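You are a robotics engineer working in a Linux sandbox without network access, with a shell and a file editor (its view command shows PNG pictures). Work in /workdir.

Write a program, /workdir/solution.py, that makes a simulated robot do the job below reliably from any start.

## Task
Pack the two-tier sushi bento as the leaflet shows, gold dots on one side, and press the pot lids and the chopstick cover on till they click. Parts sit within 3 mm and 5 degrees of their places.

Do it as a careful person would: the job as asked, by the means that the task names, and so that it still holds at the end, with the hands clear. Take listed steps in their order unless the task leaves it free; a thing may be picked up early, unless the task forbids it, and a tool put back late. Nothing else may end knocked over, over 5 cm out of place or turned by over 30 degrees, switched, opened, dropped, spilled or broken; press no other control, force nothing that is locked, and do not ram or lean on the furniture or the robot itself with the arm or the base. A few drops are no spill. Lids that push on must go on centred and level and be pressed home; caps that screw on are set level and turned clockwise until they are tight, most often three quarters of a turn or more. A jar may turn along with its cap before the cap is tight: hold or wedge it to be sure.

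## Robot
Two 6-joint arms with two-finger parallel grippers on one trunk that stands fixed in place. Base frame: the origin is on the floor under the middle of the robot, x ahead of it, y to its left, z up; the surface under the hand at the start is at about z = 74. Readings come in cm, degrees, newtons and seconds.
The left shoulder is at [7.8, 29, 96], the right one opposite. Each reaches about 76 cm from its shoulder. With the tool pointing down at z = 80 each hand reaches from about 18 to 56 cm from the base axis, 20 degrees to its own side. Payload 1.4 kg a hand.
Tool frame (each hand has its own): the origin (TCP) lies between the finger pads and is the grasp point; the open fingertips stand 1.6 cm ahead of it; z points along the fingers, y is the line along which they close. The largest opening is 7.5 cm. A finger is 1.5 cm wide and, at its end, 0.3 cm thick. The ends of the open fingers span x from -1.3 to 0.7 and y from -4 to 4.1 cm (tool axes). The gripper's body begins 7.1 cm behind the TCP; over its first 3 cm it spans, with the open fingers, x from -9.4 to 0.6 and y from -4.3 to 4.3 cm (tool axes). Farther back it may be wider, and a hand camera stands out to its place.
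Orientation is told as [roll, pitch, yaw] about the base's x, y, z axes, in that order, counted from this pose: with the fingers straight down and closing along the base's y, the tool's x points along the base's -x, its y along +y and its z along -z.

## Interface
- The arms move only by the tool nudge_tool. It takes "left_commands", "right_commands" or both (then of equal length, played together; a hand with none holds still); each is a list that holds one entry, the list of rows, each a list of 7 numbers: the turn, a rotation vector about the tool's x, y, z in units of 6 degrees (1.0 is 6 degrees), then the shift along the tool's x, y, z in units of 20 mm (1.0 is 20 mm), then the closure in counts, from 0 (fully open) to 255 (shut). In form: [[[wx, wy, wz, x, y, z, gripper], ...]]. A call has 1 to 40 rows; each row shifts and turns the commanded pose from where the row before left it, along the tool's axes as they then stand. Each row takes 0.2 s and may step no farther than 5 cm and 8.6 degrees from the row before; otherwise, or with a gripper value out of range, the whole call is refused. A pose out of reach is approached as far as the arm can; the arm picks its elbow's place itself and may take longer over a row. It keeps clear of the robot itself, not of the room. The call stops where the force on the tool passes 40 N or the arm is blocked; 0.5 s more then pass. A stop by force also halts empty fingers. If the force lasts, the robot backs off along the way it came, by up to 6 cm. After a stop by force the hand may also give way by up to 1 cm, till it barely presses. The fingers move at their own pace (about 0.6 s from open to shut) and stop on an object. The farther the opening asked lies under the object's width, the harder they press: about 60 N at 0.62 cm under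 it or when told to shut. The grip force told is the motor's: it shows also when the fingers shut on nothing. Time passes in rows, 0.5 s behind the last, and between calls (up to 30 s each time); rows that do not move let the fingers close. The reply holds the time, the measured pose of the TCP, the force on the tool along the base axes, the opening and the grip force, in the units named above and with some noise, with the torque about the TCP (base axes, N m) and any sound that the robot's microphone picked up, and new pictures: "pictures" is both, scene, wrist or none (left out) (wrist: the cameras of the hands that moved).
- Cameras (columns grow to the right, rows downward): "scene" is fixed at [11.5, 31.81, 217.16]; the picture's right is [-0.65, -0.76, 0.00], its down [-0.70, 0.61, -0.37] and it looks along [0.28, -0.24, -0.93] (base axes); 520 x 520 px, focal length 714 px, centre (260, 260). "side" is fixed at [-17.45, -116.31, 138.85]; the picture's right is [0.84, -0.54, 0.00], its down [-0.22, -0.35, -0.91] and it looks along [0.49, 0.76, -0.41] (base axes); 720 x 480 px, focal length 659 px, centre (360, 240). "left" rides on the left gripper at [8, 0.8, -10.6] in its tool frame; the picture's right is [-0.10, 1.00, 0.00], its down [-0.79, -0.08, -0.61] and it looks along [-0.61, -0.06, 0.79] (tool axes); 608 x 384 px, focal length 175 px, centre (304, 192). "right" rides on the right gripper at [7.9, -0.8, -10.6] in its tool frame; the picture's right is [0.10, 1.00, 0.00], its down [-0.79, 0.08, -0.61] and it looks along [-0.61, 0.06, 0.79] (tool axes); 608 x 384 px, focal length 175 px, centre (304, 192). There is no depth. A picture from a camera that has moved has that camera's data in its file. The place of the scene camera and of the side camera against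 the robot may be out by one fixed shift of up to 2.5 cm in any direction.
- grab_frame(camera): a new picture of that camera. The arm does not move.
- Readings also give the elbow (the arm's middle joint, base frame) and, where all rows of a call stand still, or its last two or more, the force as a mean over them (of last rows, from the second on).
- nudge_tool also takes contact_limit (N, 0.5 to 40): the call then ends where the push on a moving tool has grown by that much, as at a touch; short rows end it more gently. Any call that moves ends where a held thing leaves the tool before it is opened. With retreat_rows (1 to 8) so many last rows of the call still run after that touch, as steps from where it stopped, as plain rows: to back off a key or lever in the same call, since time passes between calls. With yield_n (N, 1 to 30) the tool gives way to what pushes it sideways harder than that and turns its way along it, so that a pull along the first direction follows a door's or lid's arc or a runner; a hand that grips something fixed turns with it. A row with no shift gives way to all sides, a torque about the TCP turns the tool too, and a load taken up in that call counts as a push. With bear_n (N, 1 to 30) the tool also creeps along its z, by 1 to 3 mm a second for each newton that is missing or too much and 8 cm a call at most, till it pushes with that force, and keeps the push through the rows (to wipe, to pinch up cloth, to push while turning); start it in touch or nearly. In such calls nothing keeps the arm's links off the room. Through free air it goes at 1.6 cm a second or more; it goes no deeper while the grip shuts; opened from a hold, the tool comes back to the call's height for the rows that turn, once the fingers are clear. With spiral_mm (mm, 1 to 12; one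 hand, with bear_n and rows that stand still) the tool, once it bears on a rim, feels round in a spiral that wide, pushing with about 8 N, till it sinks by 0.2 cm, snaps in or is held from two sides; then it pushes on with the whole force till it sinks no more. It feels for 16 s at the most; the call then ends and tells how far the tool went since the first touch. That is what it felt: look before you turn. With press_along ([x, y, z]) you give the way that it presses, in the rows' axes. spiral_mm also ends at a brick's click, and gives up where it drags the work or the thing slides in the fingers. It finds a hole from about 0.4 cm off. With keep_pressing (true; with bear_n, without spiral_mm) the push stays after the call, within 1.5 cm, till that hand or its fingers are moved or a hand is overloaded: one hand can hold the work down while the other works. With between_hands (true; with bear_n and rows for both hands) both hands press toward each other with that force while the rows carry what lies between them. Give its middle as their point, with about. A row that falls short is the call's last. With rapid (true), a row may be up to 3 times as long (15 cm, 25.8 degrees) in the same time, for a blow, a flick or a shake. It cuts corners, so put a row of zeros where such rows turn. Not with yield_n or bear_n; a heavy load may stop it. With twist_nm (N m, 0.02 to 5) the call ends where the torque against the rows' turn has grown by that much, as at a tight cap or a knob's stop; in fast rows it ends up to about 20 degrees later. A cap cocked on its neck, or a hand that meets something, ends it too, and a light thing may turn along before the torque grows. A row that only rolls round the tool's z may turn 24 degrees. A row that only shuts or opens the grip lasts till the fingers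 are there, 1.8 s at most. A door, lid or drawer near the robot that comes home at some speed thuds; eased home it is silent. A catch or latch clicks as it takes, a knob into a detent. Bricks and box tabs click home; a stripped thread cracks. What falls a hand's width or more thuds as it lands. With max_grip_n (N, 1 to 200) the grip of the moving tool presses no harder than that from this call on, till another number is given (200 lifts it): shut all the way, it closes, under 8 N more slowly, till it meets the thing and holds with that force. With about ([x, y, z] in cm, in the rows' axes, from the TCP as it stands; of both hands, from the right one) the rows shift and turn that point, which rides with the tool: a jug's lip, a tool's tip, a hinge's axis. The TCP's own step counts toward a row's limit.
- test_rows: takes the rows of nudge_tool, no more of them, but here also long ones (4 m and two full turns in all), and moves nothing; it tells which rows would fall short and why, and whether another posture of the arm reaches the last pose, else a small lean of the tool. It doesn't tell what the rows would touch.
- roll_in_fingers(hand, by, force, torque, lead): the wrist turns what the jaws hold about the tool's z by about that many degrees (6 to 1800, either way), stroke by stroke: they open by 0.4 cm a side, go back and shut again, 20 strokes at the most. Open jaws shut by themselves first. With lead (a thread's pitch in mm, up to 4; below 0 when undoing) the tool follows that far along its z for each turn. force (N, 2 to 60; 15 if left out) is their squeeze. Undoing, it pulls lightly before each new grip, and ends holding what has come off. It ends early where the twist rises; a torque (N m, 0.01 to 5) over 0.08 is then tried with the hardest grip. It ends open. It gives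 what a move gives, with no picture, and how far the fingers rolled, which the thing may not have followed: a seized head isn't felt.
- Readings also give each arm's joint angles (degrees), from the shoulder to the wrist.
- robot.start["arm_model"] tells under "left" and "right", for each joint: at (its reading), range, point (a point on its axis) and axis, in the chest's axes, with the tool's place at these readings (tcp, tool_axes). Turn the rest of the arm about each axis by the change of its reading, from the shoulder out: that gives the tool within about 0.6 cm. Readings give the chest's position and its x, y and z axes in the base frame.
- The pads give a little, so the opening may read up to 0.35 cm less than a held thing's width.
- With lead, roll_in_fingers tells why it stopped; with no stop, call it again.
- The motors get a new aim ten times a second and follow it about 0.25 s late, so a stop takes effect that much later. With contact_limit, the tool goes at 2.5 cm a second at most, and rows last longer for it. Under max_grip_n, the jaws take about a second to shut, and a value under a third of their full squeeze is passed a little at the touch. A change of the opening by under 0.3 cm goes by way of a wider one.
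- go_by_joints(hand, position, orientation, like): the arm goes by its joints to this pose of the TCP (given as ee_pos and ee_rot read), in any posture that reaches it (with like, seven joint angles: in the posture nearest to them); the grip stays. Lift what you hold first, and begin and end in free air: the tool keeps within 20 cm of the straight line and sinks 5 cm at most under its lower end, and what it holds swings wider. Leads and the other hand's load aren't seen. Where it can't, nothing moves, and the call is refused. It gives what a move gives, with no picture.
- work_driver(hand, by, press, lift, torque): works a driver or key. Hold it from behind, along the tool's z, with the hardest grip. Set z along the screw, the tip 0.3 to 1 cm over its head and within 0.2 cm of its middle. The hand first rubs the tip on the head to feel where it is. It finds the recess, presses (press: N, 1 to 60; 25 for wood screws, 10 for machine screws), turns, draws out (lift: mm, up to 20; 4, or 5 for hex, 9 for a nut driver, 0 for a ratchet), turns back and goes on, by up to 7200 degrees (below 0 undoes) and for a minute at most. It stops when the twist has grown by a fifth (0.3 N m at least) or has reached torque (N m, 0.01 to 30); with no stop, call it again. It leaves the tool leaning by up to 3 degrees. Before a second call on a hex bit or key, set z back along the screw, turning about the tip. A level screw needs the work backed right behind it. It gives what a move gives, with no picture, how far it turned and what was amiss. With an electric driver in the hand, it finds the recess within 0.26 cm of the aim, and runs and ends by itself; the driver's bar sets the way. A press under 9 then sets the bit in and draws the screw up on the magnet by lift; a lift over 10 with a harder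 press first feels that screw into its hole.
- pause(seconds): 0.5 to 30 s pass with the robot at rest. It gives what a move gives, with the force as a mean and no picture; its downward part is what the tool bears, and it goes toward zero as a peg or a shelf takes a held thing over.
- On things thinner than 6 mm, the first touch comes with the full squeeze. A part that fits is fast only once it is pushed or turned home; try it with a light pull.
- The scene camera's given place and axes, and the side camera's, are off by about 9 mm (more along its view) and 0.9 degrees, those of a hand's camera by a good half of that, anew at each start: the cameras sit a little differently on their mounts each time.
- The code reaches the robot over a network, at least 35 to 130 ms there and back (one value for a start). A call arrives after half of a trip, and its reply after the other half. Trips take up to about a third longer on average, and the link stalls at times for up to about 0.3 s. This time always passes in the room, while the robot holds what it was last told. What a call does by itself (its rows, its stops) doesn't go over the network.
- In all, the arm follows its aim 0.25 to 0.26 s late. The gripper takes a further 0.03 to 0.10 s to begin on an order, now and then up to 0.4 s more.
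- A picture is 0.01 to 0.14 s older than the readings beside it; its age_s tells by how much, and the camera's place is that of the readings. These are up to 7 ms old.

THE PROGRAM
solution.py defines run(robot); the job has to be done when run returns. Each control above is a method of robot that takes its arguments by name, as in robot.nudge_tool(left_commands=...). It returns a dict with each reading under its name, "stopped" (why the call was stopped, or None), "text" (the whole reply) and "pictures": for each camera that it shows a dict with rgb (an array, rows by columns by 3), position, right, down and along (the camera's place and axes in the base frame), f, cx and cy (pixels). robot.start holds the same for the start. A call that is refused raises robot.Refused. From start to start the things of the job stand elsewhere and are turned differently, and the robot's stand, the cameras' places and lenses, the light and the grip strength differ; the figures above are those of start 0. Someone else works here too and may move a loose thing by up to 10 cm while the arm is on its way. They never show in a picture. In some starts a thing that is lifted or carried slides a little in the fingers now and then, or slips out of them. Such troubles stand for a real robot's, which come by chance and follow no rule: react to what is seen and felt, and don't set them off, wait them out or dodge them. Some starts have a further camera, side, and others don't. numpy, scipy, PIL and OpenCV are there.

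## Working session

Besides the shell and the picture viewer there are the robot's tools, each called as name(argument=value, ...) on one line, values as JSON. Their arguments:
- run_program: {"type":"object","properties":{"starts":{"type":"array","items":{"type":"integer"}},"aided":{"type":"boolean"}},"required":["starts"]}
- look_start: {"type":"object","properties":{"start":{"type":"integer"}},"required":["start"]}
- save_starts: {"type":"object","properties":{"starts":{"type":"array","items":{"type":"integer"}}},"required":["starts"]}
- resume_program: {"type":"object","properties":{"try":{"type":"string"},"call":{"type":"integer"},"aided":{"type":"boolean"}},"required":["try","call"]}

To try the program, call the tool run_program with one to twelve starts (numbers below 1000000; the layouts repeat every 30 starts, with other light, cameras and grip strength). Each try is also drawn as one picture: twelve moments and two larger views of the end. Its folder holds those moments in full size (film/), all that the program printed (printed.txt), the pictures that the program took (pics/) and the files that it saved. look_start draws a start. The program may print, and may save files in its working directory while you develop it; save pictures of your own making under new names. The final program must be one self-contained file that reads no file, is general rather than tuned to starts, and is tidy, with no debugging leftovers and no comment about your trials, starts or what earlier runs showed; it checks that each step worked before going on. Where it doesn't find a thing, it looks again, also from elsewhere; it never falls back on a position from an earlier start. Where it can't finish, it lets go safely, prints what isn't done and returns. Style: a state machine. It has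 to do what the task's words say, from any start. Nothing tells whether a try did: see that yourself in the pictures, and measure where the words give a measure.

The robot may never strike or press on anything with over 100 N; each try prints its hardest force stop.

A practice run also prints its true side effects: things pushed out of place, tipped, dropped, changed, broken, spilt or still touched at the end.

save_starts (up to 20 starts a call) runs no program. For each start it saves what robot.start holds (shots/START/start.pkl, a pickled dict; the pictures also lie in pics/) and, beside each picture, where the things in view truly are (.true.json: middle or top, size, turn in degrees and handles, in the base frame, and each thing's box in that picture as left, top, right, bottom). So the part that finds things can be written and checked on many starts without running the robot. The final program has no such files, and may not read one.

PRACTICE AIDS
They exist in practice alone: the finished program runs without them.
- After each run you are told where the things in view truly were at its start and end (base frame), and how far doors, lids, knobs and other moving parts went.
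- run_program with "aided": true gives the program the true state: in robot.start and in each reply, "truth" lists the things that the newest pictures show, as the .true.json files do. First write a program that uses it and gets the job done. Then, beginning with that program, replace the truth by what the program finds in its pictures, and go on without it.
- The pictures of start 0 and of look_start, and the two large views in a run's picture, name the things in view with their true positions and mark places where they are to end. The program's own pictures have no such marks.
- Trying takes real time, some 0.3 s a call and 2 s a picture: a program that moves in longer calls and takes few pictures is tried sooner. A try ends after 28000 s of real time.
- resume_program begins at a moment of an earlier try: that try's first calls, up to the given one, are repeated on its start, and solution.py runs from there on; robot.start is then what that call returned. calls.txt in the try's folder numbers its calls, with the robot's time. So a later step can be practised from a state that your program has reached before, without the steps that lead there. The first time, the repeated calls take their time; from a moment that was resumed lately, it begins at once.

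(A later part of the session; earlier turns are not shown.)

```bash
cd /workdir && cat m/d_world.py m/e_arm.py
```

```text
# ------------------------------------------------------------------------------ the world model

def frame(node):
    return node.world() if node else np.eye(4)


class Node:
    """Something with an uncertain pose in the frame of its parent."""

    def __init__(self, model, parent, pose, sigma):
        self.model, self.parent, self.pose = model, parent, pose
        self.span = model.add(self, sigma)

    def world(self):
        return frame(self.parent) @ self.pose

    def jacobian(self):
        """The step, in the world's axes, that each unknown of the model gives this node."""
        result = self.parent.jacobian() if self.parent else np.zeros((6, len(self.model.covariance)))
        result[:, self.span] += self.own_jacobian()
        return result

    def own_jacobian(self):
        return adjoint(self.world())

    def correct(self, change):
        self.pose = self.pose @ pose_of(change)

    def put(self, parent, pose, sigma):
        """Forgets what was known, and takes this pose in the world, fixed to this parent."""
        self.parent = parent
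        self.pose = inverse(frame(parent)) @ pose
        self.model.forget(self.span, sigma)


class Part(Node):
    def __init__(self, model, kind, pose, sigma):
        super().__init__(model, None, pose, sigma)
        self.kind, self.facing = kind, 0.0
        model.parts.append(self)

    def __str__(self):
        return self.kind.name

    def base(self):
        """The lowest part of the stack that it belongs to."""
        return self.parent.base() if isinstance(self.parent, Part) else self

    def family(self):
        """The part with all that rides on it."""
        return [self] + [each for part in self.model.parts if part.parent is self for each in part.family()]

    def spin(self, degrees):
        """Turns its own axes about their z."""
        self.pose = self.pose @ turn('z', degrees)
        change, covariance = adjoint(turn('z', -degrees)), self.model.covariance
        covariance[self.span] = change @ covariance[self.span]
        covariance[:, self.span] = covariance[:, self.span] @ change.T


class Tool(Node):
    """A hand's true pose. Its joints are off by a fixed amount, by sag and by their play, yet the
    fingertips are read nearly right in the middle of the arm's range."""

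    OFFSET = [0.1, 1, 1, 3.5, 3, 5]
    SAG = [0.4, 0.4, 0.4, 0.4]
    PLAY = [0.3, 0.15, 0.15, 0.2, 0.2, 0.3]

    def __init__(self, model, foot):
        stand = Node(model, None, shift(*foot, SHOULDER_HEIGHT), spread(1.5, 0.7, 0.8, 1.2))
        super().__init__(model, stand, np.eye(4), self.OFFSET + self.SAG + self.PLAY)
        self.foot, self.errors = foot, np.zeros(self.span.stop - self.span.start)
        self.reading = self.angles = self.twists = None
        self.read(shift(foot[0] + 35, foot[1], TABLE + 6) @ DOWN)
        model.absorb(self, None, Fit(np.zeros(6), np.diag([10.0] * 3 + [0.0] * 3), 0, 0))

    def mixing(self, q):
        """How the errors add up at the joints."""
        forearm, hand = np.sin(np.cumsum(q[1:4])[1:] * DEG)
        levers = [np.sin(q[1] * DEG) + forearm - 1.4, 2 * (forearm - 0.9), 2 * hand, 2 * np.sin(q[4] * DEG)]
        return np.c_[np.eye(6), np.eye(6)[:, 1:5] * levers, np.eye(6)]

    def read(self, pose):
        """Takes a new reading; the joints that have moved lie anywhere in their play again."""
        angles = backward(self.foot, pose)
        travel = np.full(6, 99.0) if self.angles is None else np.abs(angles - self.angles)
        kept = np.exp(-travel / 1.0 - travel.max() / 10)
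        self.errors[-6:] *= kept
        self.model.fade(slice(self.span.stop - 6, self.span.stop), kept, self.PLAY)
        self.reading, self.angles = pose, angles
        self.correct(0.0)

    def correct(self, change):
        self.errors += change
        true, twists = forward((0, 0), self.angles + self.mixing(self.angles) @ self.errors)
        lower = shift(z=-SHOULDER_HEIGHT)
        self.pose = lower @ true @ inverse(forward(self.foot, self.angles)[0]) @ self.reading
        self.twists = adjoint(lower) @ twists @ self.mixing(self.angles) * DEG

    def own_jacobian(self):
        return adjoint(self.parent.world()) @ self.twists

    def angles_for(self, poses):
        """About what the joints read with the tool truly at these poses."""
        return backward((0, 0), shift(z=SHOULDER_HEIGHT) @ inverse(self.parent.world()) @ poses) - self.errors[:6]

    def reading_for(self, pose):
        angles = self.angles_for(pose)
        return forward(self.foot, angles - self.mixing(angles)[:, 6:] @ self.errors[6:])[0]

    def pose_at(self, angles):
        true = forward((0, 0), angles + self.mixing(angles) @ self.errors)[0]
        return self.parent.world() @ shift(z=-SHOULDER_HEIGHT) @ true


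class Model:
    """All nodes with their joint covariance: a Kalman filter over poses."""

    def __init__(self):
        self.nodes, self.parts = [], []
        self.covariance = np.zeros((0, 0))

    def add(self, node, sigma):
        span = slice(len(self.covariance), len(self.covariance) + len(sigma))
        self.covariance = np.pad(self.covariance, (0, len(sigma)))
        self.nodes.append(node)
        self.forget(span, sigma)
        return span

    def fade(self, span, kept, sigma):
        self.covariance[span] *= kept[:, None]
        self.covariance[:, span] *= kept
        self.covariance[span, span] += np.diag((1 - kept ** 2) * np.square(sigma))

    def forget(self, span, sigma):
        self.fade(span, np.zeros(len(sigma)), sigma)

    def hand_over(self, node, parent):
        """Fixes a node to another parent, keeping what is known of its pose."""
        pose, jacobian, _ = self.relation(node, parent)
        self.covariance[node.span] = jacobian @ self.covariance
        self.covariance[:, node.span] = self.covariance @ jacobian.T
        node.parent, node.pose = parent, pose

    def loosen(self, node, sigma):
        self.covariance[node.span, node.span] += np.diag(np.square(sigma))

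    def relation(self, node, other):
        """The node's pose in the other's frame, its jacobian in the node's axes and its covariance."""
        pose = node.world()
        jacobian = adjoint(inverse(pose)) @ (node.jacobian() - (other.jacobian() if other else 0))
        return inverse(frame(other)) @ pose, jacobian, jacobian @ self.covariance @ jacobian.T + 1e-9 * np.eye(6)

    def absorb(self, node, other, fit):
        """Corrects all nodes by a fit of this node in the other's frame."""
        relative, jacobian, prior = self.relation(node, other)
        gain = self.covariance @ jacobian.T @ np.linalg.inv(prior)
        target = relative @ pose_of(fit.step)
        for _ in range(2):
            change = gain @ step_of(inverse(node.world()) @ frame(other) @ target)
            for each in self.nodes:
                if change[each.span].any():
                    each.correct(change[each.span])
        self.covariance -= gain @ (prior - np.linalg.inv(np.linalg.inv(prior) + fit.information)) @ gain.T
        self.covariance = (self.covariance + self.covariance.T) / 2

    def visible(self, part, eye, points, poses=None):
        """Which points of a part's outline can be told from the eye: no part is in front of them,
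        and no large one of the same colours behind. poses holds parts that are taken to lie elsewhere."""
        free = np.ones(len(points), bool)
        middle, rays = points.mean(0), (points - eye) / norm(points - eye)[:, None]
        size, sight = norm(points - middle).max(), (middle - eye) / norm(middle - eye)
        for other in self.parts:
            pose = poses[other] if poses and other in poses else other.world()
            if other is part or norm(np.cross(pose[:3, 3] - eye, sight)) > size + other.kind.radius + other.kind.height:
                continue
            alike = (part.kind.large and other.kind.large and other.parent is None and other.family() == [other]
                     and other.kind.patches[0].colours == part.kind.patches[0].colours)
            local = place(inverse(pose), np.vstack([eye, points + rays * (30 if alike else -0.4)]))
            for block in other.kind.blocks:
                free &= ~block.hides(local[0], local[1:], 0.12)
        return free

    def fit(self, view, camera, part, members, start, reaches):
        """Fits the outlines of some parts that move as one with this part."""
        relative, _, prior = self.relation(part, camera)
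        view.pose = camera.world()
        inner = {each: inverse(part.world()) @ each.world() for each in members + part.family()}

        def contours(pose):
            poses = {each: view.pose @ pose @ inner[each] for each in inner}
            for member in members:
                for outline in member.kind.outlines:
                    points, along = outline_points(view, outline, pose @ inner[member])
                    if len(points) > 2:
                        free = self.visible(member, view.pose[:3, 3], place(poses[member], points), poses)
                        if free.any():
                            yield outline, place(inner[member], points[free]), along[free] @ inner[member][:3, :3].T

        return fit_outlines(view, contours, relative, prior, start, reaches)

    def lay_flat(self, part, host, seat):
        """Takes it as known that a part rests level at the height of this seat."""
        step = step_of(inverse(part.world()) @ nearest_turn(0, frame(host) @ seat, part.world()))
        information = np.diag([0, 0, 0.03 ** -2, (0.5 * DEG) ** -2, (0.5 * DEG) ** -2, 0])
        prior = self.relation(part, host)[2]
        step = np.linalg.solve(np.linalg.inv(prior) + information, information @ step)
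        self.absorb(part, host, Fit(step, information, 0, 0))


# ------------------------------------------------------------------------------------ the hands

def finger_edges(width):
    """Points on the edges of both fingers in the tool's frame, and the way along them."""
    points, along = [], []
    for side in (-1, 1):
        for line, sense in ((FINGER_BACK, -side), (FINGER_FACE, side)):
            line = (line + [0, width / 2, 0]) * [1, side, 1]
            for a, b in zip(line, line[1:]):
                count = max(3, int(norm(b - a) / 0.15))
                points += [a + (b - a) * (k + 0.5) / count for k in range(count)]
                along += [(b - a) * sense] * count
    return np.array(points), np.array(along)


def hide_gripper(view, tool, width):
    """Marks the gripper in a hand camera's view; tool is the tool's pose in the camera's frame."""
    mirror = -np.sign(inverse(tool)[1, 3])
    for side in (-1, 1):
        finger = np.vstack([FINGER_BACK, FINGER_FACE, [[0.6, 2.6, -7], [-7, 0.4, -5.5], [-7, 2.6, -7]]])
        for piece in ([0, 1, 3, 4, 5], [1, 2, 5, 6, 7, 8, 9]):
            view.cover(place(tool, (finger[piece] + [0, width / 2, 0]) * [1, side, 1]), 2)
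    view.cover(place(tool, np.array([[0.7, mirror * (y - width / 2), z] for y in (-2.6, 3.6) for z in (-5.6, -8)])), 2)
    view.cover(place(tool, np.array([[0.7, y, z] for y in (-4.6, 4.6) for z in (-6.9, -13)])), 2)


def fit_fingers(model, pictures, gain, camera, width):
    """Finds a hand camera's mount from the fingers, which stay sharp in the mean of its pictures."""
    view = View(dict(pictures[0], rgb=np.mean([picture['rgb'] for picture in pictures], 0)), gain, camera.world())
    light = np.log(cv2.GaussianBlur(view.rgb.mean(2), (0, 0), 1.2) + 15)
    view.maps['finger',] = np.clip((cv2.dilate(light, np.ones((9, 9), np.uint8)) - light) * 5, 0, 1)
    relative, _, prior = model.relation(camera.parent, camera)
    points, along = finger_edges(width)
    seen = place(relative, points[::3])
    normals = np.cross(seen, along[::3] @ relative[:3, :3].T)[:, :2]
    normals *= 3 / norm(normals)[:, None]
    shifts = np.mgrid[-1.2:1.21:0.12, -1.2:1.21:0.12, -2.2:2.21:0.2].reshape(3, -1).T
    pixels = view.pixels(seen + shifts[:, None])
    contrast = np.clip(sample(light, pixels + normals) - sample(light, pixels - normals), -0.3, 0.3).mean(1)
    start = np.r_[shifts[contrast.argmax()] @ relative[:3, :3], 0, 0, 0]
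    fit = fit_outlines(view, lambda pose: [(Outline(None, ('finger',)), points, along)], relative, prior, start, (4, 3, 2, 2))
    if fit.share > 0.5:
        model.absorb(camera.parent, camera, fit)
    return fit.share > 0.5


# ------------------------------------------------------------------------------------- the arms

# Joint angles at which an arm is out of the overhead camera's view, and out of the other arm's way.
ASIDE = np.array([-85, -20, 105, 85, 0, 0])
REST = {'right': ASIDE, 'left': np.array([0, -25, 65, 80, 0, 0])}


class Trouble(Exception):
    """Something did not go as planned."""


def camera_pose(picture):
    pose = shift(*picture['position'])
    pose[:3, :3] = Rotation.from_matrix(np.array([picture[axis] for axis in ('right', 'down', 'along')]).T).as_matrix()
    return pose


def miss(pose, goal):
    """How far a pose is from a goal: sideways, upward and in degrees."""
    offset = pose[:3, 3] - goal[:3, 3]
    return norm(offset[:2]), offset[2], norm(step_of(inverse(goal) @ pose)[3:]) / DEG


class Arm:
    """One arm with its hand and camera. Poses are true ones, as far as the model knows them; aim is
    the commanded pose, which the soft joints trail: by sag in free air, and by their friction."""

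    def __init__(self, robot, model, side):
        self.robot, self.side = robot, side
        self.foot = (6.0, 30.0 if side == 'left' else -30.0)
        self.tool = Tool(model, self.foot)
        self.take(robot.start)
        self.aim, self.opening = self.tool.reading, WIDEST
        mount = inverse(self.aim) @ camera_pose(robot.start['pictures'][side])
        self.camera = Node(model, self.tool, mount, spread(0.3, 0.6, 0.5, 0.5))
        self.gain, self.held, self.clicks, self.aim_known = None, None, 0, True
        self.sag, self.friction = np.zeros(6), np.zeros(6)

    def take(self, reply):
        pose = shift(*reply[self.side + '_ee_pos'])
        pose[:3, :3] = Rotation.from_euler('xyz', reply[self.side + '_ee_rot'], degrees=True).as_matrix()
        self.tool.read(pose @ DOWN)
        self.reply, self.width = reply, reply[self.side + '_width']

    def pose(self):
        return self.tool.world()

    def bearing(self, point):
        return math.degrees(math.atan2(point[1] - self.foot[1], point[0] - self.foot[0]))

    def reach(self):
        """How far out the tool is, as a share of the usual. The farther, the more the arm gives and trails."""
        return max(math.dist(self.tool.reading[:2, 3], self.foot) / 48, 1)

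    def trailing(self):
        return JOINT_FRICTION * [1, self.reach(), 1, 1, 1, 1]

    def play(self, aims, hold=1, **options):
        """Commands these poses in turn, and holds the last for some rows. Tells why it stopped, if it did."""
        way, closure = [self.aim], float(np.clip(255 * (1 - self.opening / WIDEST), 0, 255))
        for aim in aims:
            step = step_of(inverse(way[-1]) @ aim)
            count = math.ceil(max(norm(step[:3]) / 4.5, norm(step[3:]) / (8 * DEG), 1))
            way += [way[-1] @ pose_of(step * (k + 1) / count) for k in range(count)]
        way += [way[-1]] * hold
        for change in np.diff(backward(self.foot, np.array(way)), axis=0):
            self.friction = np.clip(self.friction + change, -self.trailing(), self.trailing())
        steps = [step_of(inverse(a) @ b) for a, b in zip(way, way[1:])]
        rows = [[*map(float, step[3:] / (6 * DEG)), *map(float, step[:3] / 2), closure] for step in steps]
        for first in range(0, len(rows), 40):
            self.take(self.robot.nudge_tool(**{self.side + '_commands': [rows[first:first + 40]]}, **options))
            self.clicks += sum(str(self.reply.get('heard')).count(sound) for sound in ('snap', 'click'))
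            stopped = self.reply['stopped'] or next((key for key in self.reply if 'out of reach' in key), None)
            self.aim = self.tool.reading if stopped else way[min(first + 40, len(rows))]
            if stopped:
                self.aim_known = False
                return stopped
        return None

    def move(self, aims, hold=1, **options):
        stopped = self.play(aims, hold, **options)
        if stopped:
            raise Trouble(f'the {self.side} arm stopped: {stopped}')

    def is_free(self):
        """Notes that the hand touches nothing, so that its sag is known."""
        self.sag = backward(self.foot, self.aim) - self.tool.angles - self.friction

    def held_off(self):
        """How far the tool is held off the pose that it would take in free air: sideways and upward,
        as it would be by the same force at the usual reach."""
        free = forward(self.foot, backward(self.foot, self.aim) - self.sag - self.friction)[0]
        return np.array(miss(self.tool.reading, free)[:2]) / self.reach() ** 2

    def ease(self):
        """Takes the aim back, so that the arm no longer pushes."""
        step = step_of(inverse(self.aim) @ forward(self.foot, np.clip(self.tool.angles + self.sag, JOINT_LOW, JOINT_HIGH))[0])
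        count = math.ceil(norm(step[:3]) + 1)
        self.move([self.aim @ pose_of(step * (k + 1) / count) for k in range(count)])
        self.friction = np.zeros(6)

    def swing(self, waypoints):
        """Goes through free air by way of these joint angles."""
        aims = [self.aim]
        for q in waypoints:
            start = backward(self.foot, aims[-1])
            poses = [forward(self.foot, between)[0] for between in np.linspace(start, q, 7)]
            steps = np.array([step_of(inverse(a) @ b) for a, b in zip(poses, poses[1:])])
            count = math.ceil(6 * max(norm(steps[:, :3]).max() / 3, norm(steps[:, 3:]).max() / (7 * DEG)) + 1e-6)
            aims += [forward(self.foot, between)[0] for between in [*np.linspace(start, q, count + 1)[1:], q]]
        self.move(aims[1:], 2)
        log('  swing', self.side, len(aims), self.tool.angles, 'lead', self.aim[:3, 3] - self.tool.reading[:3, 3])  #D
        if not self.aim_known:
            self.aim, self.aim_known = self.tool.reading, True
        aside, above, _ = miss(self.tool.reading, self.aim)
        limit = (3 if self.held and self.held.kind.large else 2) * self.reach()
        if aside > limit or not -0.2 - limit < above < 2 or any('leant on' in key for key in self.reply):
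            self.ease()
            if norm(miss(self.tool.reading, self.aim)[:2]) > 2:
                self.aim = self.tool.reading
            raise Trouble(f'the {self.side} hand is held back')
        self.is_free()

    def line(self, pose, pace):
        """The aims that take the tool straight to a pose, with the aim as far ahead as it is now;
        joints that turn back first have their friction taken up."""
        end = self.tool.reading_for(pose) @ inverse(self.tool.reading) @ self.aim
        step = step_of(inverse(self.aim) @ end)
        if norm(step[3:]) > 25 * DEG:
            raise Trouble(f'the {self.side} hand would have to turn close to things')
        count = math.ceil(max(norm(step[:3]) / pace, norm(step[3:]) / (4 * DEG)) + 1e-6)
        angles = backward(self.foot, np.array([self.aim @ pose_of(step * (k + 1) / count) for k in range(count)]))
        change = angles[-1] - backward(self.foot, self.aim)
        angles += (np.abs(change) > 0.25) * (self.trailing() * np.sign(change) - self.friction)
        return [forward(self.foot, q)[0] for q in np.clip(angles, JOINT_LOW, JOINT_HIGH)]

    def slide(self, pose, pace=1.0):
        self.move(self.line(pose, pace))

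    def settle(self, pose, sideways=0.05, upward=0.1):
        """Corrects the aim till the tool is at the pose, as near as friction allows. Tells whether its way was free."""
        for _ in range(7):
            aside, above, turned = miss(self.pose(), pose)
            log('    settle', step_of(inverse(pose) @ self.pose()) * [1, 1, 1, 57, 57, 57], self.aim[:3, 3] - self.tool.reading[:3, 3])  #D
            if aside < sideways and abs(above) < upward and turned < 8 * sideways:
                break
            self.slide(pose)
            if norm(self.held_off()) > 1.2:
                log('    settle held back', self.aim[:3, 3] - self.tool.reading[:3, 3])  #D
                self.ease()
                return False
        return True

    def rise(self, height):
        """Goes straight up by this much."""
        start = self.pose()
        for goal in (0.8, height, height):
            if miss(self.pose(), start)[1] < goal - 0.4:
                self.slide(shift(z=goal) @ start, 0.5)
                log('    rise', (self.pose() - start)[:3, 3])  #D

    def descend(self, pose, height, stride=0.6):
        """Goes down over a pose till it is that high above it, or meets something. Tells whether it got there."""
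        above, forces = miss(self.pose(), pose)[1], [self.reply[self.side + '_force'][2]]
        for _ in range(10 + 2 * abs(int((above - height) / stride))):
            if above < height + 0.15:
                return True
            goal = max(above - stride, height)
            self.slide(shift(z=goal) @ pose, 0.4)
            before, above, (aside, held) = above, miss(self.pose(), pose)[1], self.held_off()
            forces.append(self.reply[self.side + '_force'][2])
            log('    descend %.2f aside %.2f held %.2f %.2f' % (above, miss(self.pose(), pose)[0], aside, held), self.reply[self.side + '_force'])  #D
            if max(aside, held) > 1.4 or (before - above < stride / 2 and held > 0.7 and forces[-1] > np.median(forces[:-1]) + 2.5):
                break
            if above < goal + 0.05 and math.hypot(aside, held) < 0.4:
                self.is_free()
        self.ease()
        return False

    def loaded(self, pose, point, force):
        """The aim at which the tool, reading this pose, pushes with a force at one of its points."""
        angles = backward(self.foot, pose)
        torques = forward(self.foot, angles)[1].T @ np.r_[force, np.cross(place(pose, point[None])[0], force)]
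        return forward(self.foot, angles + self.sag + torques / JOINT_STIFFNESS)[0]

    def push(self, point, force, travel):
        """Pushes straight down at a point of the tool, harder and harder, till something clicks, the force
        is reached or the tool has gone that far; then eases off."""
        clicks, start = self.clicks, self.pose()
        for load in np.arange(4, force + 1, 3):
            aim = self.loaded(self.tool.reading, point, -load * UP)
            self.move([self.aim @ pose_of(step_of(inverse(self.aim) @ aim) / 2), aim])
            log('    push', load, (self.pose() - start)[:3, 3], self.reply[self.side + '_force'], self.reply[self.side + '_moment'], self.clicks)  #D
            if self.clicks > clicks or miss(self.pose(), start)[1] < -travel or miss(self.pose(), start)[0] > 0.8:
                break
        self.ease()

    def stroke(self, pose, force):
        """Draws the fingertips to a pose, as they press on something."""
        start, end = self.tool.reading, self.tool.reading_for(pose)
        step, way = step_of(inverse(start) @ end), (end - start)[:3, 3]
        self.move([self.loaded(start @ pose_of(step * share), FINGERTIP * UP, force * (0.25 * way / norm(way) * (share > 0) - UP))
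                   for share in np.linspace(0, 1, 2 + int(norm(way) / 0.4))])

    def open(self, opening):
        self.opening = min(opening, WIDEST)
        self.move([], 3)

    def shut(self, squeeze):
        self.opening = 0.0
        self.move([], 6, max_grip_n=squeeze)

    def picture(self):
        self.move([], 1, pictures='wrist')
        return self.reply['pictures'][self.side]

    def view(self, picture):
        view = View(picture, self.gain, self.camera.world())
        hide_gripper(view, inverse(self.camera.pose), self.width)
        return view
```

```bash
cd /workdir && cat m/f_sight.py; cat dev.py; cat st.py; cat lg.py
```

```text
# ------------------------------------------------------------------------- keeping track by sight

def rest_spread(kind):
    """How well the pose of a part is known that was found lying about; food may lie on a mat or on its edge."""
    if kind in FOOD:
        return spread(0.5, 0.3, 4 if kind is ROLL else 8, 8)
    if kind in (DIVIDER, CHOPSTICK):
        return spread(0.5, 0.1, 1.5, 4) * [1, 1, 1, 3 if kind is DIVIDER else 1, 1, 1]
    return spread(0.5, 0.03, 0.2, 4)


def rest_height(kind):
    return TABLE + {DIVIDER: 0.4, CHOPSTICK: 1.2}.get(kind, 0.3 if kind in FOOD else 0.0)


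def measure(model, view, camera, part, members=None):
    """Fits the outlines of a part, or of some that move with it, and tells how surprising the result is."""
    relative, _, prior = model.relation(part, camera)
    doubt = math.sqrt(np.trace(prior[:3, :3]) / 2)
    blur = doubt * view.focal / norm(relative[:3, 3])
    starts, view.pose, pose = [np.zeros(6)], camera.world(), part.world()
    if blur > 4 and lean_of(pose) < 25:
        turned = min(3 * math.sqrt(prior[5, 5]) / DEG, part.kind.period / 2)
        yaws = yaw_of(pose) + np.linspace(-turned, turned, 1 + 2 * int(turned * part.kind.radius / 40))
        rivals = [other for other in model.parts if other.kind is part.kind and other is not part]
        reach = min([3 * doubt] + [norm(other.world()[:2, 3] - pose[:2, 3]) / 2 for other in rivals])
        hit = search([view], part.kind, pose[2, 3], pose[:2, 3] - reach, pose[:2, 3] + reach,
                     yaws if len(yaws) > 1 else [yaw_of(pose)])[0]
        if hit.score > 0.25:
            found = upright(hit.x, hit.y, pose[2, 3], hit.yaw) @ turn('z', -yaw_of(pose)) @ shift(*-pose[:3, 3]) @ pose
            starts.append(step_of(inverse(pose) @ found))
    if doubt > 1 and isinstance(part.parent, Tool):
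        starts += [step_of(inverse(pose) @ shift(z=-slip) @ pose) for slip in (0.7, 1.4)]
    if part.kind is DIVIDER and prior[0, 0] > 0.1:
        starts += [np.r_[along, np.zeros(5)] for along in (-1.2, -0.6, 0.6, 1.2)]
    fits = [model.fit(view, camera, part, members or [part], start, (9, 6, 4, 3, 2) if blur > 2 else (5, 3, 2))
            for start in starts]
    fit = max(fits, key=lambda fit: fit.share * math.sqrt(fit.seen))
    surprise = fit.step @ np.linalg.solve(prior, fit.step)
    log('    match', part, fit.seen, '%.2f' % fit.share, 'chi %.0f' % surprise, 'blur %.1f' % blur, fit.step * [1, 1, 1, 57, 57, 57])  #D
    return fit, surprise


def match(model, view, camera, part, least=0.5, most=25, members=None):
    """Corrects the model by a part's outlines in a view, if at least this share of them is found, with at
    most this surprise. Tells whether that is so, or gives None if too little of them is in sight."""
    fit, surprise = measure(model, view, camera, part, members)
    if fit.seen < 15:
        return None
    if fit.share < least or surprise > most:
        return False
    model.absorb(part, camera, fit)
    read_mark(model, view, camera, part)
    return True


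def follow(model, view, camera, part, sizes=(0.4, 1.5, 4.0), least=0.6):
    """Finds a part again that has been pushed, with all that rides on it, or has slid in the fingers."""
    held, members = isinstance(part.parent, Tool), part.family()
    top = max(members, key=lambda each: (each.kind.large, each.world()[2, 3])) if part.kind.large else part
    for size in sizes:
        covariance = model.covariance.copy()
        lean = (0, 2) if part.kind.large and not held else (4 if part.kind is ROLL else 15, 15)
        lean = min(10 * size, lean[part.parent is not None])
        model.loosen(part, spread(size, size if held else 0.3 if lean else 0, lean, 25 * size / part.kind.radius))
        if match(model, view, camera, top, least + 0.03 * size, members=members):
            return True
        model.covariance = covariance
    return False


def track(model, view, camera, part):
    """Like match, but allows that the part, or the stack that it belongs to, has moved."""
    result = match(model, view, camera, part)
    if result is False and part.base() is not part and follow(model, view, camera, part.base()):
        result = match(model, view, camera, part)
    return follow(model, view, camera, part) if result is False else result


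def track_held(model, view, camera, part):
    """Like track, for a part in the camera's own hand: the same sight again tells nothing new."""
    covariance = model.covariance.copy()
    model.loosen(part, spread(0.03, 0.1, 1.0, 0.6))
    fit, surprise = measure(model, view, camera, part)
    relative = inverse(camera.world()) @ part.world()
    before, after = (place(pose, part.kind.body.corners) for pose in (relative, relative @ pose_of(fit.step)))
    moved = np.median(norm(view.pixels(after) - view.pixels(before)))
    found = fit.seen >= 15 and fit.share > 0.5 and surprise < 25
    if found and moved > 0.5:
        model.absorb(part, camera, fit)
    else:
        model.covariance = covariance
    if found:
        read_mark(model, view, camera, part)
        return True
    return None if fit.seen < 15 else follow(model, view, camera, part, (0.4, 1.5))


def notice(model, view, camera, part):
    """Uses a part that happens to be in sight, but only where its outlines are plain."""
    fit, surprise = measure(model, view, camera, part)
    if fit.seen >= 15 and fit.share > 0.75:
        if surprise < 10:
            model.absorb(part, camera, fit)
            read_mark(model, view, camera, part)
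        else:
            follow(model, view, camera, part, (0.4,), 0.75)


def read_mark(model, view, camera, part):
    """Gathers evidence on which way round a part lies, and turns it in the model if need be."""
    view.pose = camera.world()
    if part.kind.mark:
        part.facing += mark_shown(model, view, part, 0) - mark_shown(model, view, part, 180)
    elif part.kind is CHOPSTICK:
        part.facing += read_ends(model, view, camera, part)
    if part.facing < 0:
        part.spin(180)
        part.facing *= -1


def mark_shown(model, view, part, angle):
    """From 1 if the mark shows where the part, so turned, would have it, to -1 if it does not; 0 if that is not in sight."""
    mark, pose = part.kind.mark, part.world() @ turn('z', angle)
    points = place(pose, mark.points)
    sight, pixels = view.pose[:3, 3] - points.mean(0), view.project(points)[None]
    sharp = sight @ pose[:3, :3] @ mark.facing / norm(sight) ** 2 * view.focal > 3
    if sharp and sample(view.clear, pixels).min() > 0.99 and model.visible(part, view.pose[:3, 3], points).all():
        return np.clip(sample(view.shows(mark.colours), pixels).mean() * 3 - 1, -1, 1)
    return 0.0


def read_ends(model, view, camera, part):
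    """Finds the ends of a chopstick from its width along its line. Tells how sure it is that the tip
    is where the model has it: from 1 to -1."""
    along, across, shifts = np.arange(-130, 131) / 10, np.arange(-17, 18) / 20, np.arange(-35, 36) / 10
    points = place(part.world(), np.stack(np.broadcast_arrays(along[:, None], across, 0.45), -1))
    pixels = view.project(points)
    seen = (sample(view.clear, pixels).min(1) > 0.99) & model.visible(part, view.pose[:3, 3], points[:, 17] + 0.15 * UP)
    seen &= norm(pixels[:, -1] - pixels[:, 0]) > 10
    light = np.exp(cv2.blur(sample(view.yellowness(), pixels), (1, 3)))
    ground = np.where(across < 0, light[:, :5].mean(1, keepdims=True), light[:, -5:].mean(1, keepdims=True))
    peak = light[:, 14:21].max(1, keepdims=True)
    ridge = (peak > 1.12 * ground).all(1)
    seen &= ridge | (peak < 1.12 * ground).all(1)
    body = ridge & seen & (np.abs(along) < 6)
    if body.sum() < 20:
        return 0.0
    width = ridge * np.clip((light - ground) / np.maximum(peak - ground, 1), 0, 1)[:, 5:-5].sum(1)
    shapes = np.interp(np.array([1, -1])[:, None, None] * (along - shifts[:, None]), (-8.5, 5.6, 8.5), (1, 1, 0.5), 0, 0)
    costs = np.minimum(np.abs(width / np.median(width[body]) - shapes), 0.5) @ seen / 10
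    sense, best = np.unravel_index(costs.argmin(), costs.shape)
    log('    ends', sense, shifts[best], '%.2f %.2f %.2f/%.2f' % (*costs.min(1), costs[:, np.abs(shifts - shifts[best]) > 0.55].min(), seen.sum() / 110))  #D
    if costs[:, np.abs(shifts - shifts[best]) > 0.55].min() < costs.min() + 0.15 or costs.min() > seen.sum() / 110:
        return 0.0
    if abs(shifts[best]) > 0.25:
        model.loosen(part, np.r_[2 * abs(shifts[best]), np.zeros(5)])
        model.absorb(part, camera, Fit(np.r_[shifts[best], np.zeros(5)], np.diag([25.0, 0, 0, 0, 0, 0]), 0, 0))
    return np.clip((costs[1].min() - costs[0].min()) * 3, -1, 1)


# ---- development only
import pickle, time, os
np.set_printoptions(suppress=True, linewidth=220, precision=2)
DEV = dict(n=0, calls=0, file=None, replies=[], t0=time.time(), snap=True, truth={})
def log(*a):
    if DEV['file'] is None: DEV['file'] = open('log.txt', 'w')
    print('%4d' % DEV['calls'], *a, file=DEV['file'], flush=True)
TNAME = {'black tier': 'black bento tier', 'red tier': 'red bento tier', 'divider': 'bento divider', 'lid': 'bento lid', 'chilli pot': 'chilli sauce pot', 'peanut pot': 'peanut sauce pot'}
def true_pose(p):
    c = [t for t in DEV['truth'] if t['name'] == TNAME.get(p.kind.name, p.kind.name)]
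    if not c: return None
    m = place(p.world(), np.array([[0, 0, p.kind.height / 2]]))[0]
    t = min(c, key=lambda t: norm(np.array(t['centre']) - m))
    return t, m
def compare(space, wanted):
    if not DEV['truth']: return
    e = []
    for p in wanted:
        r = true_pose(p)
        if r: e.append((p, r[1] - r[0]['centre'], wrap(yaw_of(p.world()) - r[0]['yaw'], p.kind.period or 1e-6), lean_of(p.world()), r[0]['tilt']))
    for p, d, y, l, t in e: log('    TRUTH', p, d, 'yaw %.1f lean %.1f/%d' % (y, l, t), *(['rel', d - e[1][1]] if len(e) > 1 and p is e[0][0] else []))
def snap(space, view, camera, wanted, results):
    DEV['n'] += 1
    log('  snap', DEV['n'], [str(p) for p in wanted], results)
    compare(space, wanted)
    if not DEV['snap']: return
    s = 2; model = space.model; view.pose = camera.world()
    im = cv2.resize((255 * (np.clip(view.rgb, 0, 255) / 255) ** .8).astype(np.uint8), None, fx=s, fy=s, interpolation=cv2.INTER_CUBIC)
    for p in model.parts:
        rel = inverse(view.pose) @ p.world()
        if view.focal < 400 and norm(rel[:3, 3]) > 45: continue
        for o in p.kind.outlines or [Outline(p.kind.blocks[0], ())]:
            P, A = outline_points(view, o, rel)
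            if len(P) < 3: continue
            P = P[model.visible(p, view.pose[:3, 3], place(p.world(), P))]; X = place(rel, P)
            for u in np.clip((view.pixels(X[X[:, 2] > 2]) + .5) * s - .5, -9999, 9999): cv2.circle(im, (int(u[0] * 16), int(u[1] * 16)), 8, (0, 255, 255), -1, cv2.LINE_AA, 4)
    cv2.putText(im, '%d c%d %s %s' % (DEV['n'], DEV['calls'], [str(p) for p in wanted], results), (4, 24), 0, .8, (255, 255, 0), 2)
    cv2.imwrite('s%03d.jpg' % DEV['n'], im[..., ::-1], [cv2.IMWRITE_JPEG_QUALITY, 82])
class Recorder:
    def __init__(s, robot): s.robot = robot; s.Refused = robot.Refused; s.start = robot.start; s.keep('start', {}, robot.start)
    def keep(s, name, args, o):
        o['call'] = DEV['calls']
        for p in (o.get('pictures') or {}).values(): p['call'] = DEV['calls']
        DEV['replies'].append((name, args, dict(o, pictures={c: dict(p, rgb=None) for c, p in (o.get('pictures') or {}).items()})))
        if o.get('truth'): DEV['truth'] = o['truth']['things'] if isinstance(o['truth'], dict) else o['truth']
        extra = [l for l in o['text'].split('\n') if l.split(':')[0] not in o and 'joints allow' not in l and 'pics/' not in l and 'picture' not in l[:30]] if name != 'start' else []
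        odd = {k: v for k, v in o.items() if k not in s.start and k not in ('truth', 'taken', 'call', 'stops so far') and 'mean force' not in k and 'joints allow' not in k}
        if extra or o['stopped'] or odd: log('REPLY', o['stopped'], extra, odd)
    def __getattr__(s, name):
        def call(**args):
            DEV['calls'] += 1; o = getattr(s.robot, name)(**args); s.keep(name, args, o); return o
        return call
import sys, types, traceback, io
ALL_KINDS = {k.name: k for k in [BLACK_TIER, RED_TIER, LID, COVER, DIVIDER, CHOPSTICK, LEAFLET, ROLL, BALL, CHILLI_POT, PEANUT_POT, POT_LID, *MAKI.values()]}
class Keeper(pickle.Pickler):
    def persistent_id(s, o):
        if isinstance(o, Kind): return 'K' + o.name
        if isinstance(o, Recorder): return 'R'
        if isinstance(o, type) and globals().get(o.__name__) is o and o.__module__ == Part.__module__: return 'C' + o.__name__
class Loader(pickle.Unpickler):
    def persistent_load(s, i): return ALL_KINDS[i[1:]] if i[0] == 'K' else DEV['robot'] if i == 'R' else globals()[i[1:]]
View.__getstate__ = lambda s: dict(s.__dict__, maps={})
Workspace.__getstate__ = lambda s: dict(s.__dict__, recent=[], scene=None)
Arm.__getstate__ = lambda s: dict(s.__dict__, reply=dict(s.reply, pictures=None))
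def checkpoint(job, state):
    log('STATE', state.name, len(job.placed), job.part, 'real %.0f' % (time.time() - DEV['t0']))
    if state.name != 'SURVEY':
        with open('k%04d_%s.pkl' % (DEV['calls'], state.name), 'wb') as f: Keeper(f).dump((job, state.name, DEV['calls']))
    return hook(job, state) if 'hook' in globals() else state
DEV['events'] = []; DEV['parts'] = []
def coded(o):
    if isinstance(o, Part): return ('P', [n for n in o.model.nodes if isinstance(n, Part)].index(o))
    if isinstance(o, Arm): return ('A', o.side)
    if isinstance(o, Kind): return ('K', o.name)
    if isinstance(o, (Hit, Grasp)): return (type(o).__name__, tuple(o))
    if isinstance(o, dict): return ('pic' if 'rgb' in o else 'reply', o['call'])
    if isinstance(o, (list, tuple)): return ('L', [coded(x) for x in o])
    return ('V', o)
def recorded(name):
    f = getattr(Workspace, name)
    def g(s, *a):
        if name != 'drop' or sys._getframe(1).f_code.co_name != 'let_go': DEV['events'].append((DEV['calls'], name, [coded(x) for x in a]))
        return f(s, *a)
    setattr(Workspace, name, g)
for name in ('observe', 'learn', 'add', 'register', 'lose', 'take_hold', 'let_go', 'drop'): recorded(name)
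_run = run
def run(robot):
    DEV['robot'] = rec = Recorder(robot)
    try:
        if 'RESUME' in globals():
            job, name, DEV['calls'] = Loader(open(RESUME, 'rb')).load()
            job.space.scene = View(dict(rgb=np.zeros((520, 520, 3)), f=700, cx=260, cy=260), 1, np.eye(4))
            job.run(State[name])
        else: _run(rec)
    except Exception:
        log(traceback.format_exc()); print('CRASH', traceback.format_exc()[-200:])
    finally:
        log('real time', time.time() - DEV['t0'], 'cpu', time.process_time())
        if DEV['snap'] is True: pickle.dump(DEV['replies'], open('replies.pkl', 'wb')); pickle.dump(DEV['events'], open('events.pkl', 'wb'))
import sys,glob,re
for d in sorted(glob.glob('/workdir/runs/%s*'%sys.argv[1]),key=lambda d:int(d.split('start')[1])):
    out=[]
    for l in open(d+'/log.txt'):
        c,_,l=l.strip().partition(' ')
        if l.startswith('move'): w=l.split(' [')[0].split(); out.append('%s:%s%s'%(c,w[1][:4]+('' if w[2] in('left','right') else w[2][:2]),'>'if w[-1]=='None' else '')+('L' if ' left ' in l else ''))
        elif l.startswith('TROUBLE'): out.append('[%s %s]'%(c,l[8:]))
        elif l.startswith('REPLY'): out.append('{%s %s}'%(c,l[6:][:int(sys.argv[2]) if sys.argv[2:] else 60]))
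        elif l.startswith('  seated?') and out: out[-1]+='.'
        elif l.startswith('Traceback'): out.append('CRASH')
        elif l.startswith('real time'): out.append('END %s %.0fs'%(c,float(l.split()[2])))
    print(d.split('_')[1],' '.join(out))
"""python3 lg.py RUN from to [all]: the log between two calls, without the matches of bystanders"""
import sys,re
run,a,b=sys.argv[1],int(sys.argv[2]),int(sys.argv[3])
f=(f'/tmp/rp/{run[1:]}' if run[0]=='r' else f'/workdir/runs/{run}')+'/log.txt'
for l in open(f):
    m=re.match(r' *(\d+) ',l)
    if m and a<=int(m[1])<=b:
        if not sys.argv[4:] and (' match ' in l or 'settle' in l): continue
        if ' 0 0.00 chi 0' in l: continue
        print(re.sub(r' +',' ',l.rstrip())[:170])
```

```bash
cd /workdir && cat m/c_vision.py | sed -n 150,294p; cat ed.py
```

```text
    eye = inverse(relative)[:3, 3]
    edges = outline.solid.silhouette(eye)
    height = edges[:, :, 2].mean(1)
    sight = eye - outline.solid.centre
    faces = outline.facing is None or sight @ outline.facing > 0.2 * norm(sight)
    edges = edges[(height >= outline.low) & (height <= outline.high) & faces]
    start, along = edges[:, 0], edges[:, 1] - edges[:, 0]
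    across = np.cross(start - eye, along)
    spans = norm(across) / (norm(start - eye) * norm(start + along - eye)) * view.focal
    marks = np.r_[0, np.cumsum(spans)]
    at = np.arange(1.0, marks[-1], max(2.5, marks[-1] / 160))
    k = np.searchsorted(marks, at) - 1
    side = np.sign(((start - outline.solid.centre) * across).sum(1))
    return start[k] + along[k] * ((at - marks[k]) / spans[k])[:, None], along[k] * side[k, None]


def find_edges(view, colours, pixels, normals, reach):
    """Along each normal, how far off the colours end, and how sure that is. With no colours, any edge will do."""
    offsets = np.arange(-reach - 2.5, reach + 2.6, 0.5)
    lines = pixels[:, None] + normals[:, None] * offsets[:, None]
    rgb = sample(view.rgb, lines)
    change = rgb[:, 7:-3] - rgb[:, 3:-7]
    if colours in (BLACK, RED):
        change -= 0.75 * change.mean(2, keepdims=True)
    slope, offsets = norm(change), offsets[5:-5]
    peak = slope >= cv2.dilate(slope, np.ones((1, 3), np.uint8))
    sure = peak * slope / (slope + 10)
    if colours:
        inside, outside = (cv2.blur(sample(image, lines), (3, 1)) for image in (view.may_show(colours), view.shows(colours)))
        sure *= np.clip(1.5 * inside[:, 1:-9], 0, 1) * (1 - 0.8 * outside[:, 9:-1])
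    sure *= cv2.erode(sample(view.clear, lines), np.ones((1, 7), np.uint8))[:, 5:-5] > 0.99
    best = (sure * np.exp(-0.5 * (offsets / reach) ** 2)).argmax(1)
    rows = np.arange(len(best))
    weight = np.clip(slope - 0.6 * slope[rows, best, None], 0, None) + 1e-6
    weight *= np.abs(offsets - offsets[best, None]) <= 1.5
    return (weight * offsets).sum(1) / weight.sum(1), np.clip(3 * sure[rows, best] - 0.3, 0, 1)


def pixel_jacobian(view, relative, points, normals):
    """How far each point moves along its normal for a step of the part in its own axes."""
    seen = place(relative, points)
    gradient = np.c_[normals, -(normals * seen[:, :2]).sum(1) / seen[:, 2]] * view.focal / seen[:, 2:]
    gradient = gradient @ relative[:3, :3]
    return np.c_[gradient, np.cross(points, gradient)]


def fit_outlines(view, contours, relative, prior, start, reaches):
    """Moves a part, from relative @ pose_of(start) in the camera's frame, till its outlines lie on the
    picture's edges. contours(pose) gives each visible outline with its points and directions;
    prior is the covariance of the step. The edges of one outline may share a small bias."""
    step, stiffness = start, np.linalg.inv(prior)
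    for reach in reaches:
        pose, found = relative @ pose_of(step), []
        for outline, points, along in contours(pose):
            pixels = view.pixels(place(pose, points))
            keep = (place(pose, points)[:, 2] > 2) & (sample(view.clear, pixels[None])[0] > 0.99)
            if keep.sum() < 3:
                continue
            points, pixels = points[keep], pixels[keep]
            normals = np.cross(place(pose, points), along[keep] @ pose[:3, :3].T)[:, :2]
            normals /= norm(normals)[:, None]
            offset, sure = find_edges(view, outline.colours, pixels, normals, reach)
            angle = np.arctan2(normals[:, 1], normals[:, 0])[:, None]
            bias = np.c_[np.cos(angle * [0, 1, 2]), np.sin(angle * [1, 2])] * outline.bias
            found.append((points, normals, pixels + normals * offset[:, None], sure, bias))
        if not found:
            return Fit(step, np.zeros((6, 6)), 0, 0.0)
        for scale in (reach / 2, reach / 3, reach / 4):
            pose = relative @ pose_of(step)
            information, pull, hits = np.zeros((6, 6)), np.zeros(6), []
            for points, normals, targets, sure, bias in found:
                miss = ((targets - view.pixels(place(pose, points))) * normals).sum(1)
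                weight = sure / (1 + (miss / max(scale, 0.7)) ** 2) ** 2 / EDGE_NOISE ** 2
                columns = np.c_[pixel_jacobian(view, pose, points, normals), miss]
                shared = (bias.T * weight) @ columns
                sums = (columns.T * weight) @ columns - shared.T @ np.linalg.solve(
                    (bias.T * weight) @ bias + np.eye(5), shared)
                information += sums[:6, :6]
                pull += sums[:6, 6]
                hits.append(sure * (np.abs(miss) < 1 + bias[0, 0]))
            step = step_of(pose_of(step) @ pose_of(np.linalg.solve(information + stiffness, pull - stiffness @ step)))
    hits = np.concatenate(hits)
    return Fit(step, information, len(hits), hits.mean())


# ------------------------------------------------------------------------------ searching the table

Hit = namedtuple('Hit', 'score x y yaw')


def ground_map(views, colours, heights, xs, ys):
    """For a grid over the table, how much each cell shows the colours at all these heights, and
    whether it was seen; the views count the more the finer they are."""
    total, weights = 0.0, 1e-9
    for view in views:
        member, weight = 1.0, 1.0
        for z in heights:
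            origin = place(inverse(view.pose), np.array([[0, 0, z]]))[0].astype(np.float32)
            axes = view.pose[:3, :3].astype(np.float32)
            points = origin + xs[None, :, None] * axes[0] + ys[:, None, None] * axes[1]
            pixels = view.pixels(points)
            member = np.minimum(member, sample(view.shows(colours), pixels))
            weight = np.minimum(weight, sample(view.clear, pixels))
        weight = weight * view.focal ** 2 * (view.pose[2, 3] - z) / norm(points) ** 3
        total, weights = total + member * weight, weights + weight
    seen = np.minimum(weights / 8, 1)
    return (total / weights * seen).astype(np.float32), seen.astype(np.float32)


def stencil(patch, yaw, cell, half):
    """A patch, turned, as a filter on the grid."""
    mask = np.zeros((2 * half + 1, 2 * half + 1), np.uint8).repeat(4, 0).repeat(4, 1)
    for polygon, value in ((patch.area, 255), (patch.hole, 0)):
        if polygon is not None:
            corners = (polygon @ turn('z', yaw)[:2, :2].T / cell + half) * 4 + 1.5
            cv2.fillPoly(mask, [(corners * 16).round().astype(np.int32)], value, shift=4)
    mask = cv2.resize(mask.astype(np.float32), None, fx=0.25, fy=0.25, interpolation=cv2.INTER_AREA)
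    return mask / mask.sum()


def search(views, kind, floor, low, high, yaws=None, count=1):
    """The best places for a part that stands at this height with its middle between low and high."""
    size = max(norm(patch.area).max() for patch in kind.patches)
    cell = 0.45 if size > 10 else 0.22
    half = math.ceil(size / cell) + 1
    xs, ys = (np.arange(a - half * cell, b + (half + 1) * cell, cell, np.float32) for a, b in zip(low, high))
    maps = [ground_map(views, patch.colours, [floor + z for z in patch.heights], xs, ys) for patch in kind.patches]
    if yaws is None:
        yaws = np.arange(0, kind.period or 1, 50 / size)
    best, best_yaw = 0.0, 0.0
    for yaw in yaws:
        score = 1.0
        for patch, (member, seen) in zip(kind.patches, maps):
            mask = stencil(patch, yaw, cell, half)
            member, seen = (cv2.matchTemplate(image, mask, cv2.TM_CCORR) for image in (member, seen))
            agreement = (member if patch.wanted else seen - member) + patch.credit * np.maximum(0.6 - seen, 0)
            score = score * agreement / np.maximum(seen, 0.6)
        best, best_yaw = np.maximum(score, best), np.where(score > best, yaw, best_yaw)
    hits = []
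    for _ in range(count):
        row, column = np.unravel_index(best.argmax(), best.shape)
        hits.append(Hit(float(best[row, column]), float(xs[column + half]), float(ys[row + half]), best_yaw[row, column]))
        taken = rounded(kind.plan, 1.0) @ turn('z', hits[-1].yaw)[:2, :2].T / cell + (column, row)
        cv2.fillPoly(best, [taken.round().astype(np.int32)], 0)
    return hits
def sub(f,*pairs):
    p='/workdir/m/'+f.removesuffix('.py')+'.py' if '/' not in f else f; s=open(p).read()
    for a,b in zip(pairs[::2],pairs[1::2]):
        assert s.count(a)==1,(f,s.count(a),a[:80]); s=s.replace(a,b)
    open(p,'w').write(s)
def between(f,a,b,new):
    p='/workdir/m/'+f.removesuffix('.py')+'.py'; s=open(p).read(); assert s.count(a)==1,(f,a); i=s.index(a); j=s.index(b,i+1) if b else len(s); open(p,'w').write(s[:i]+new+s[j:])
```

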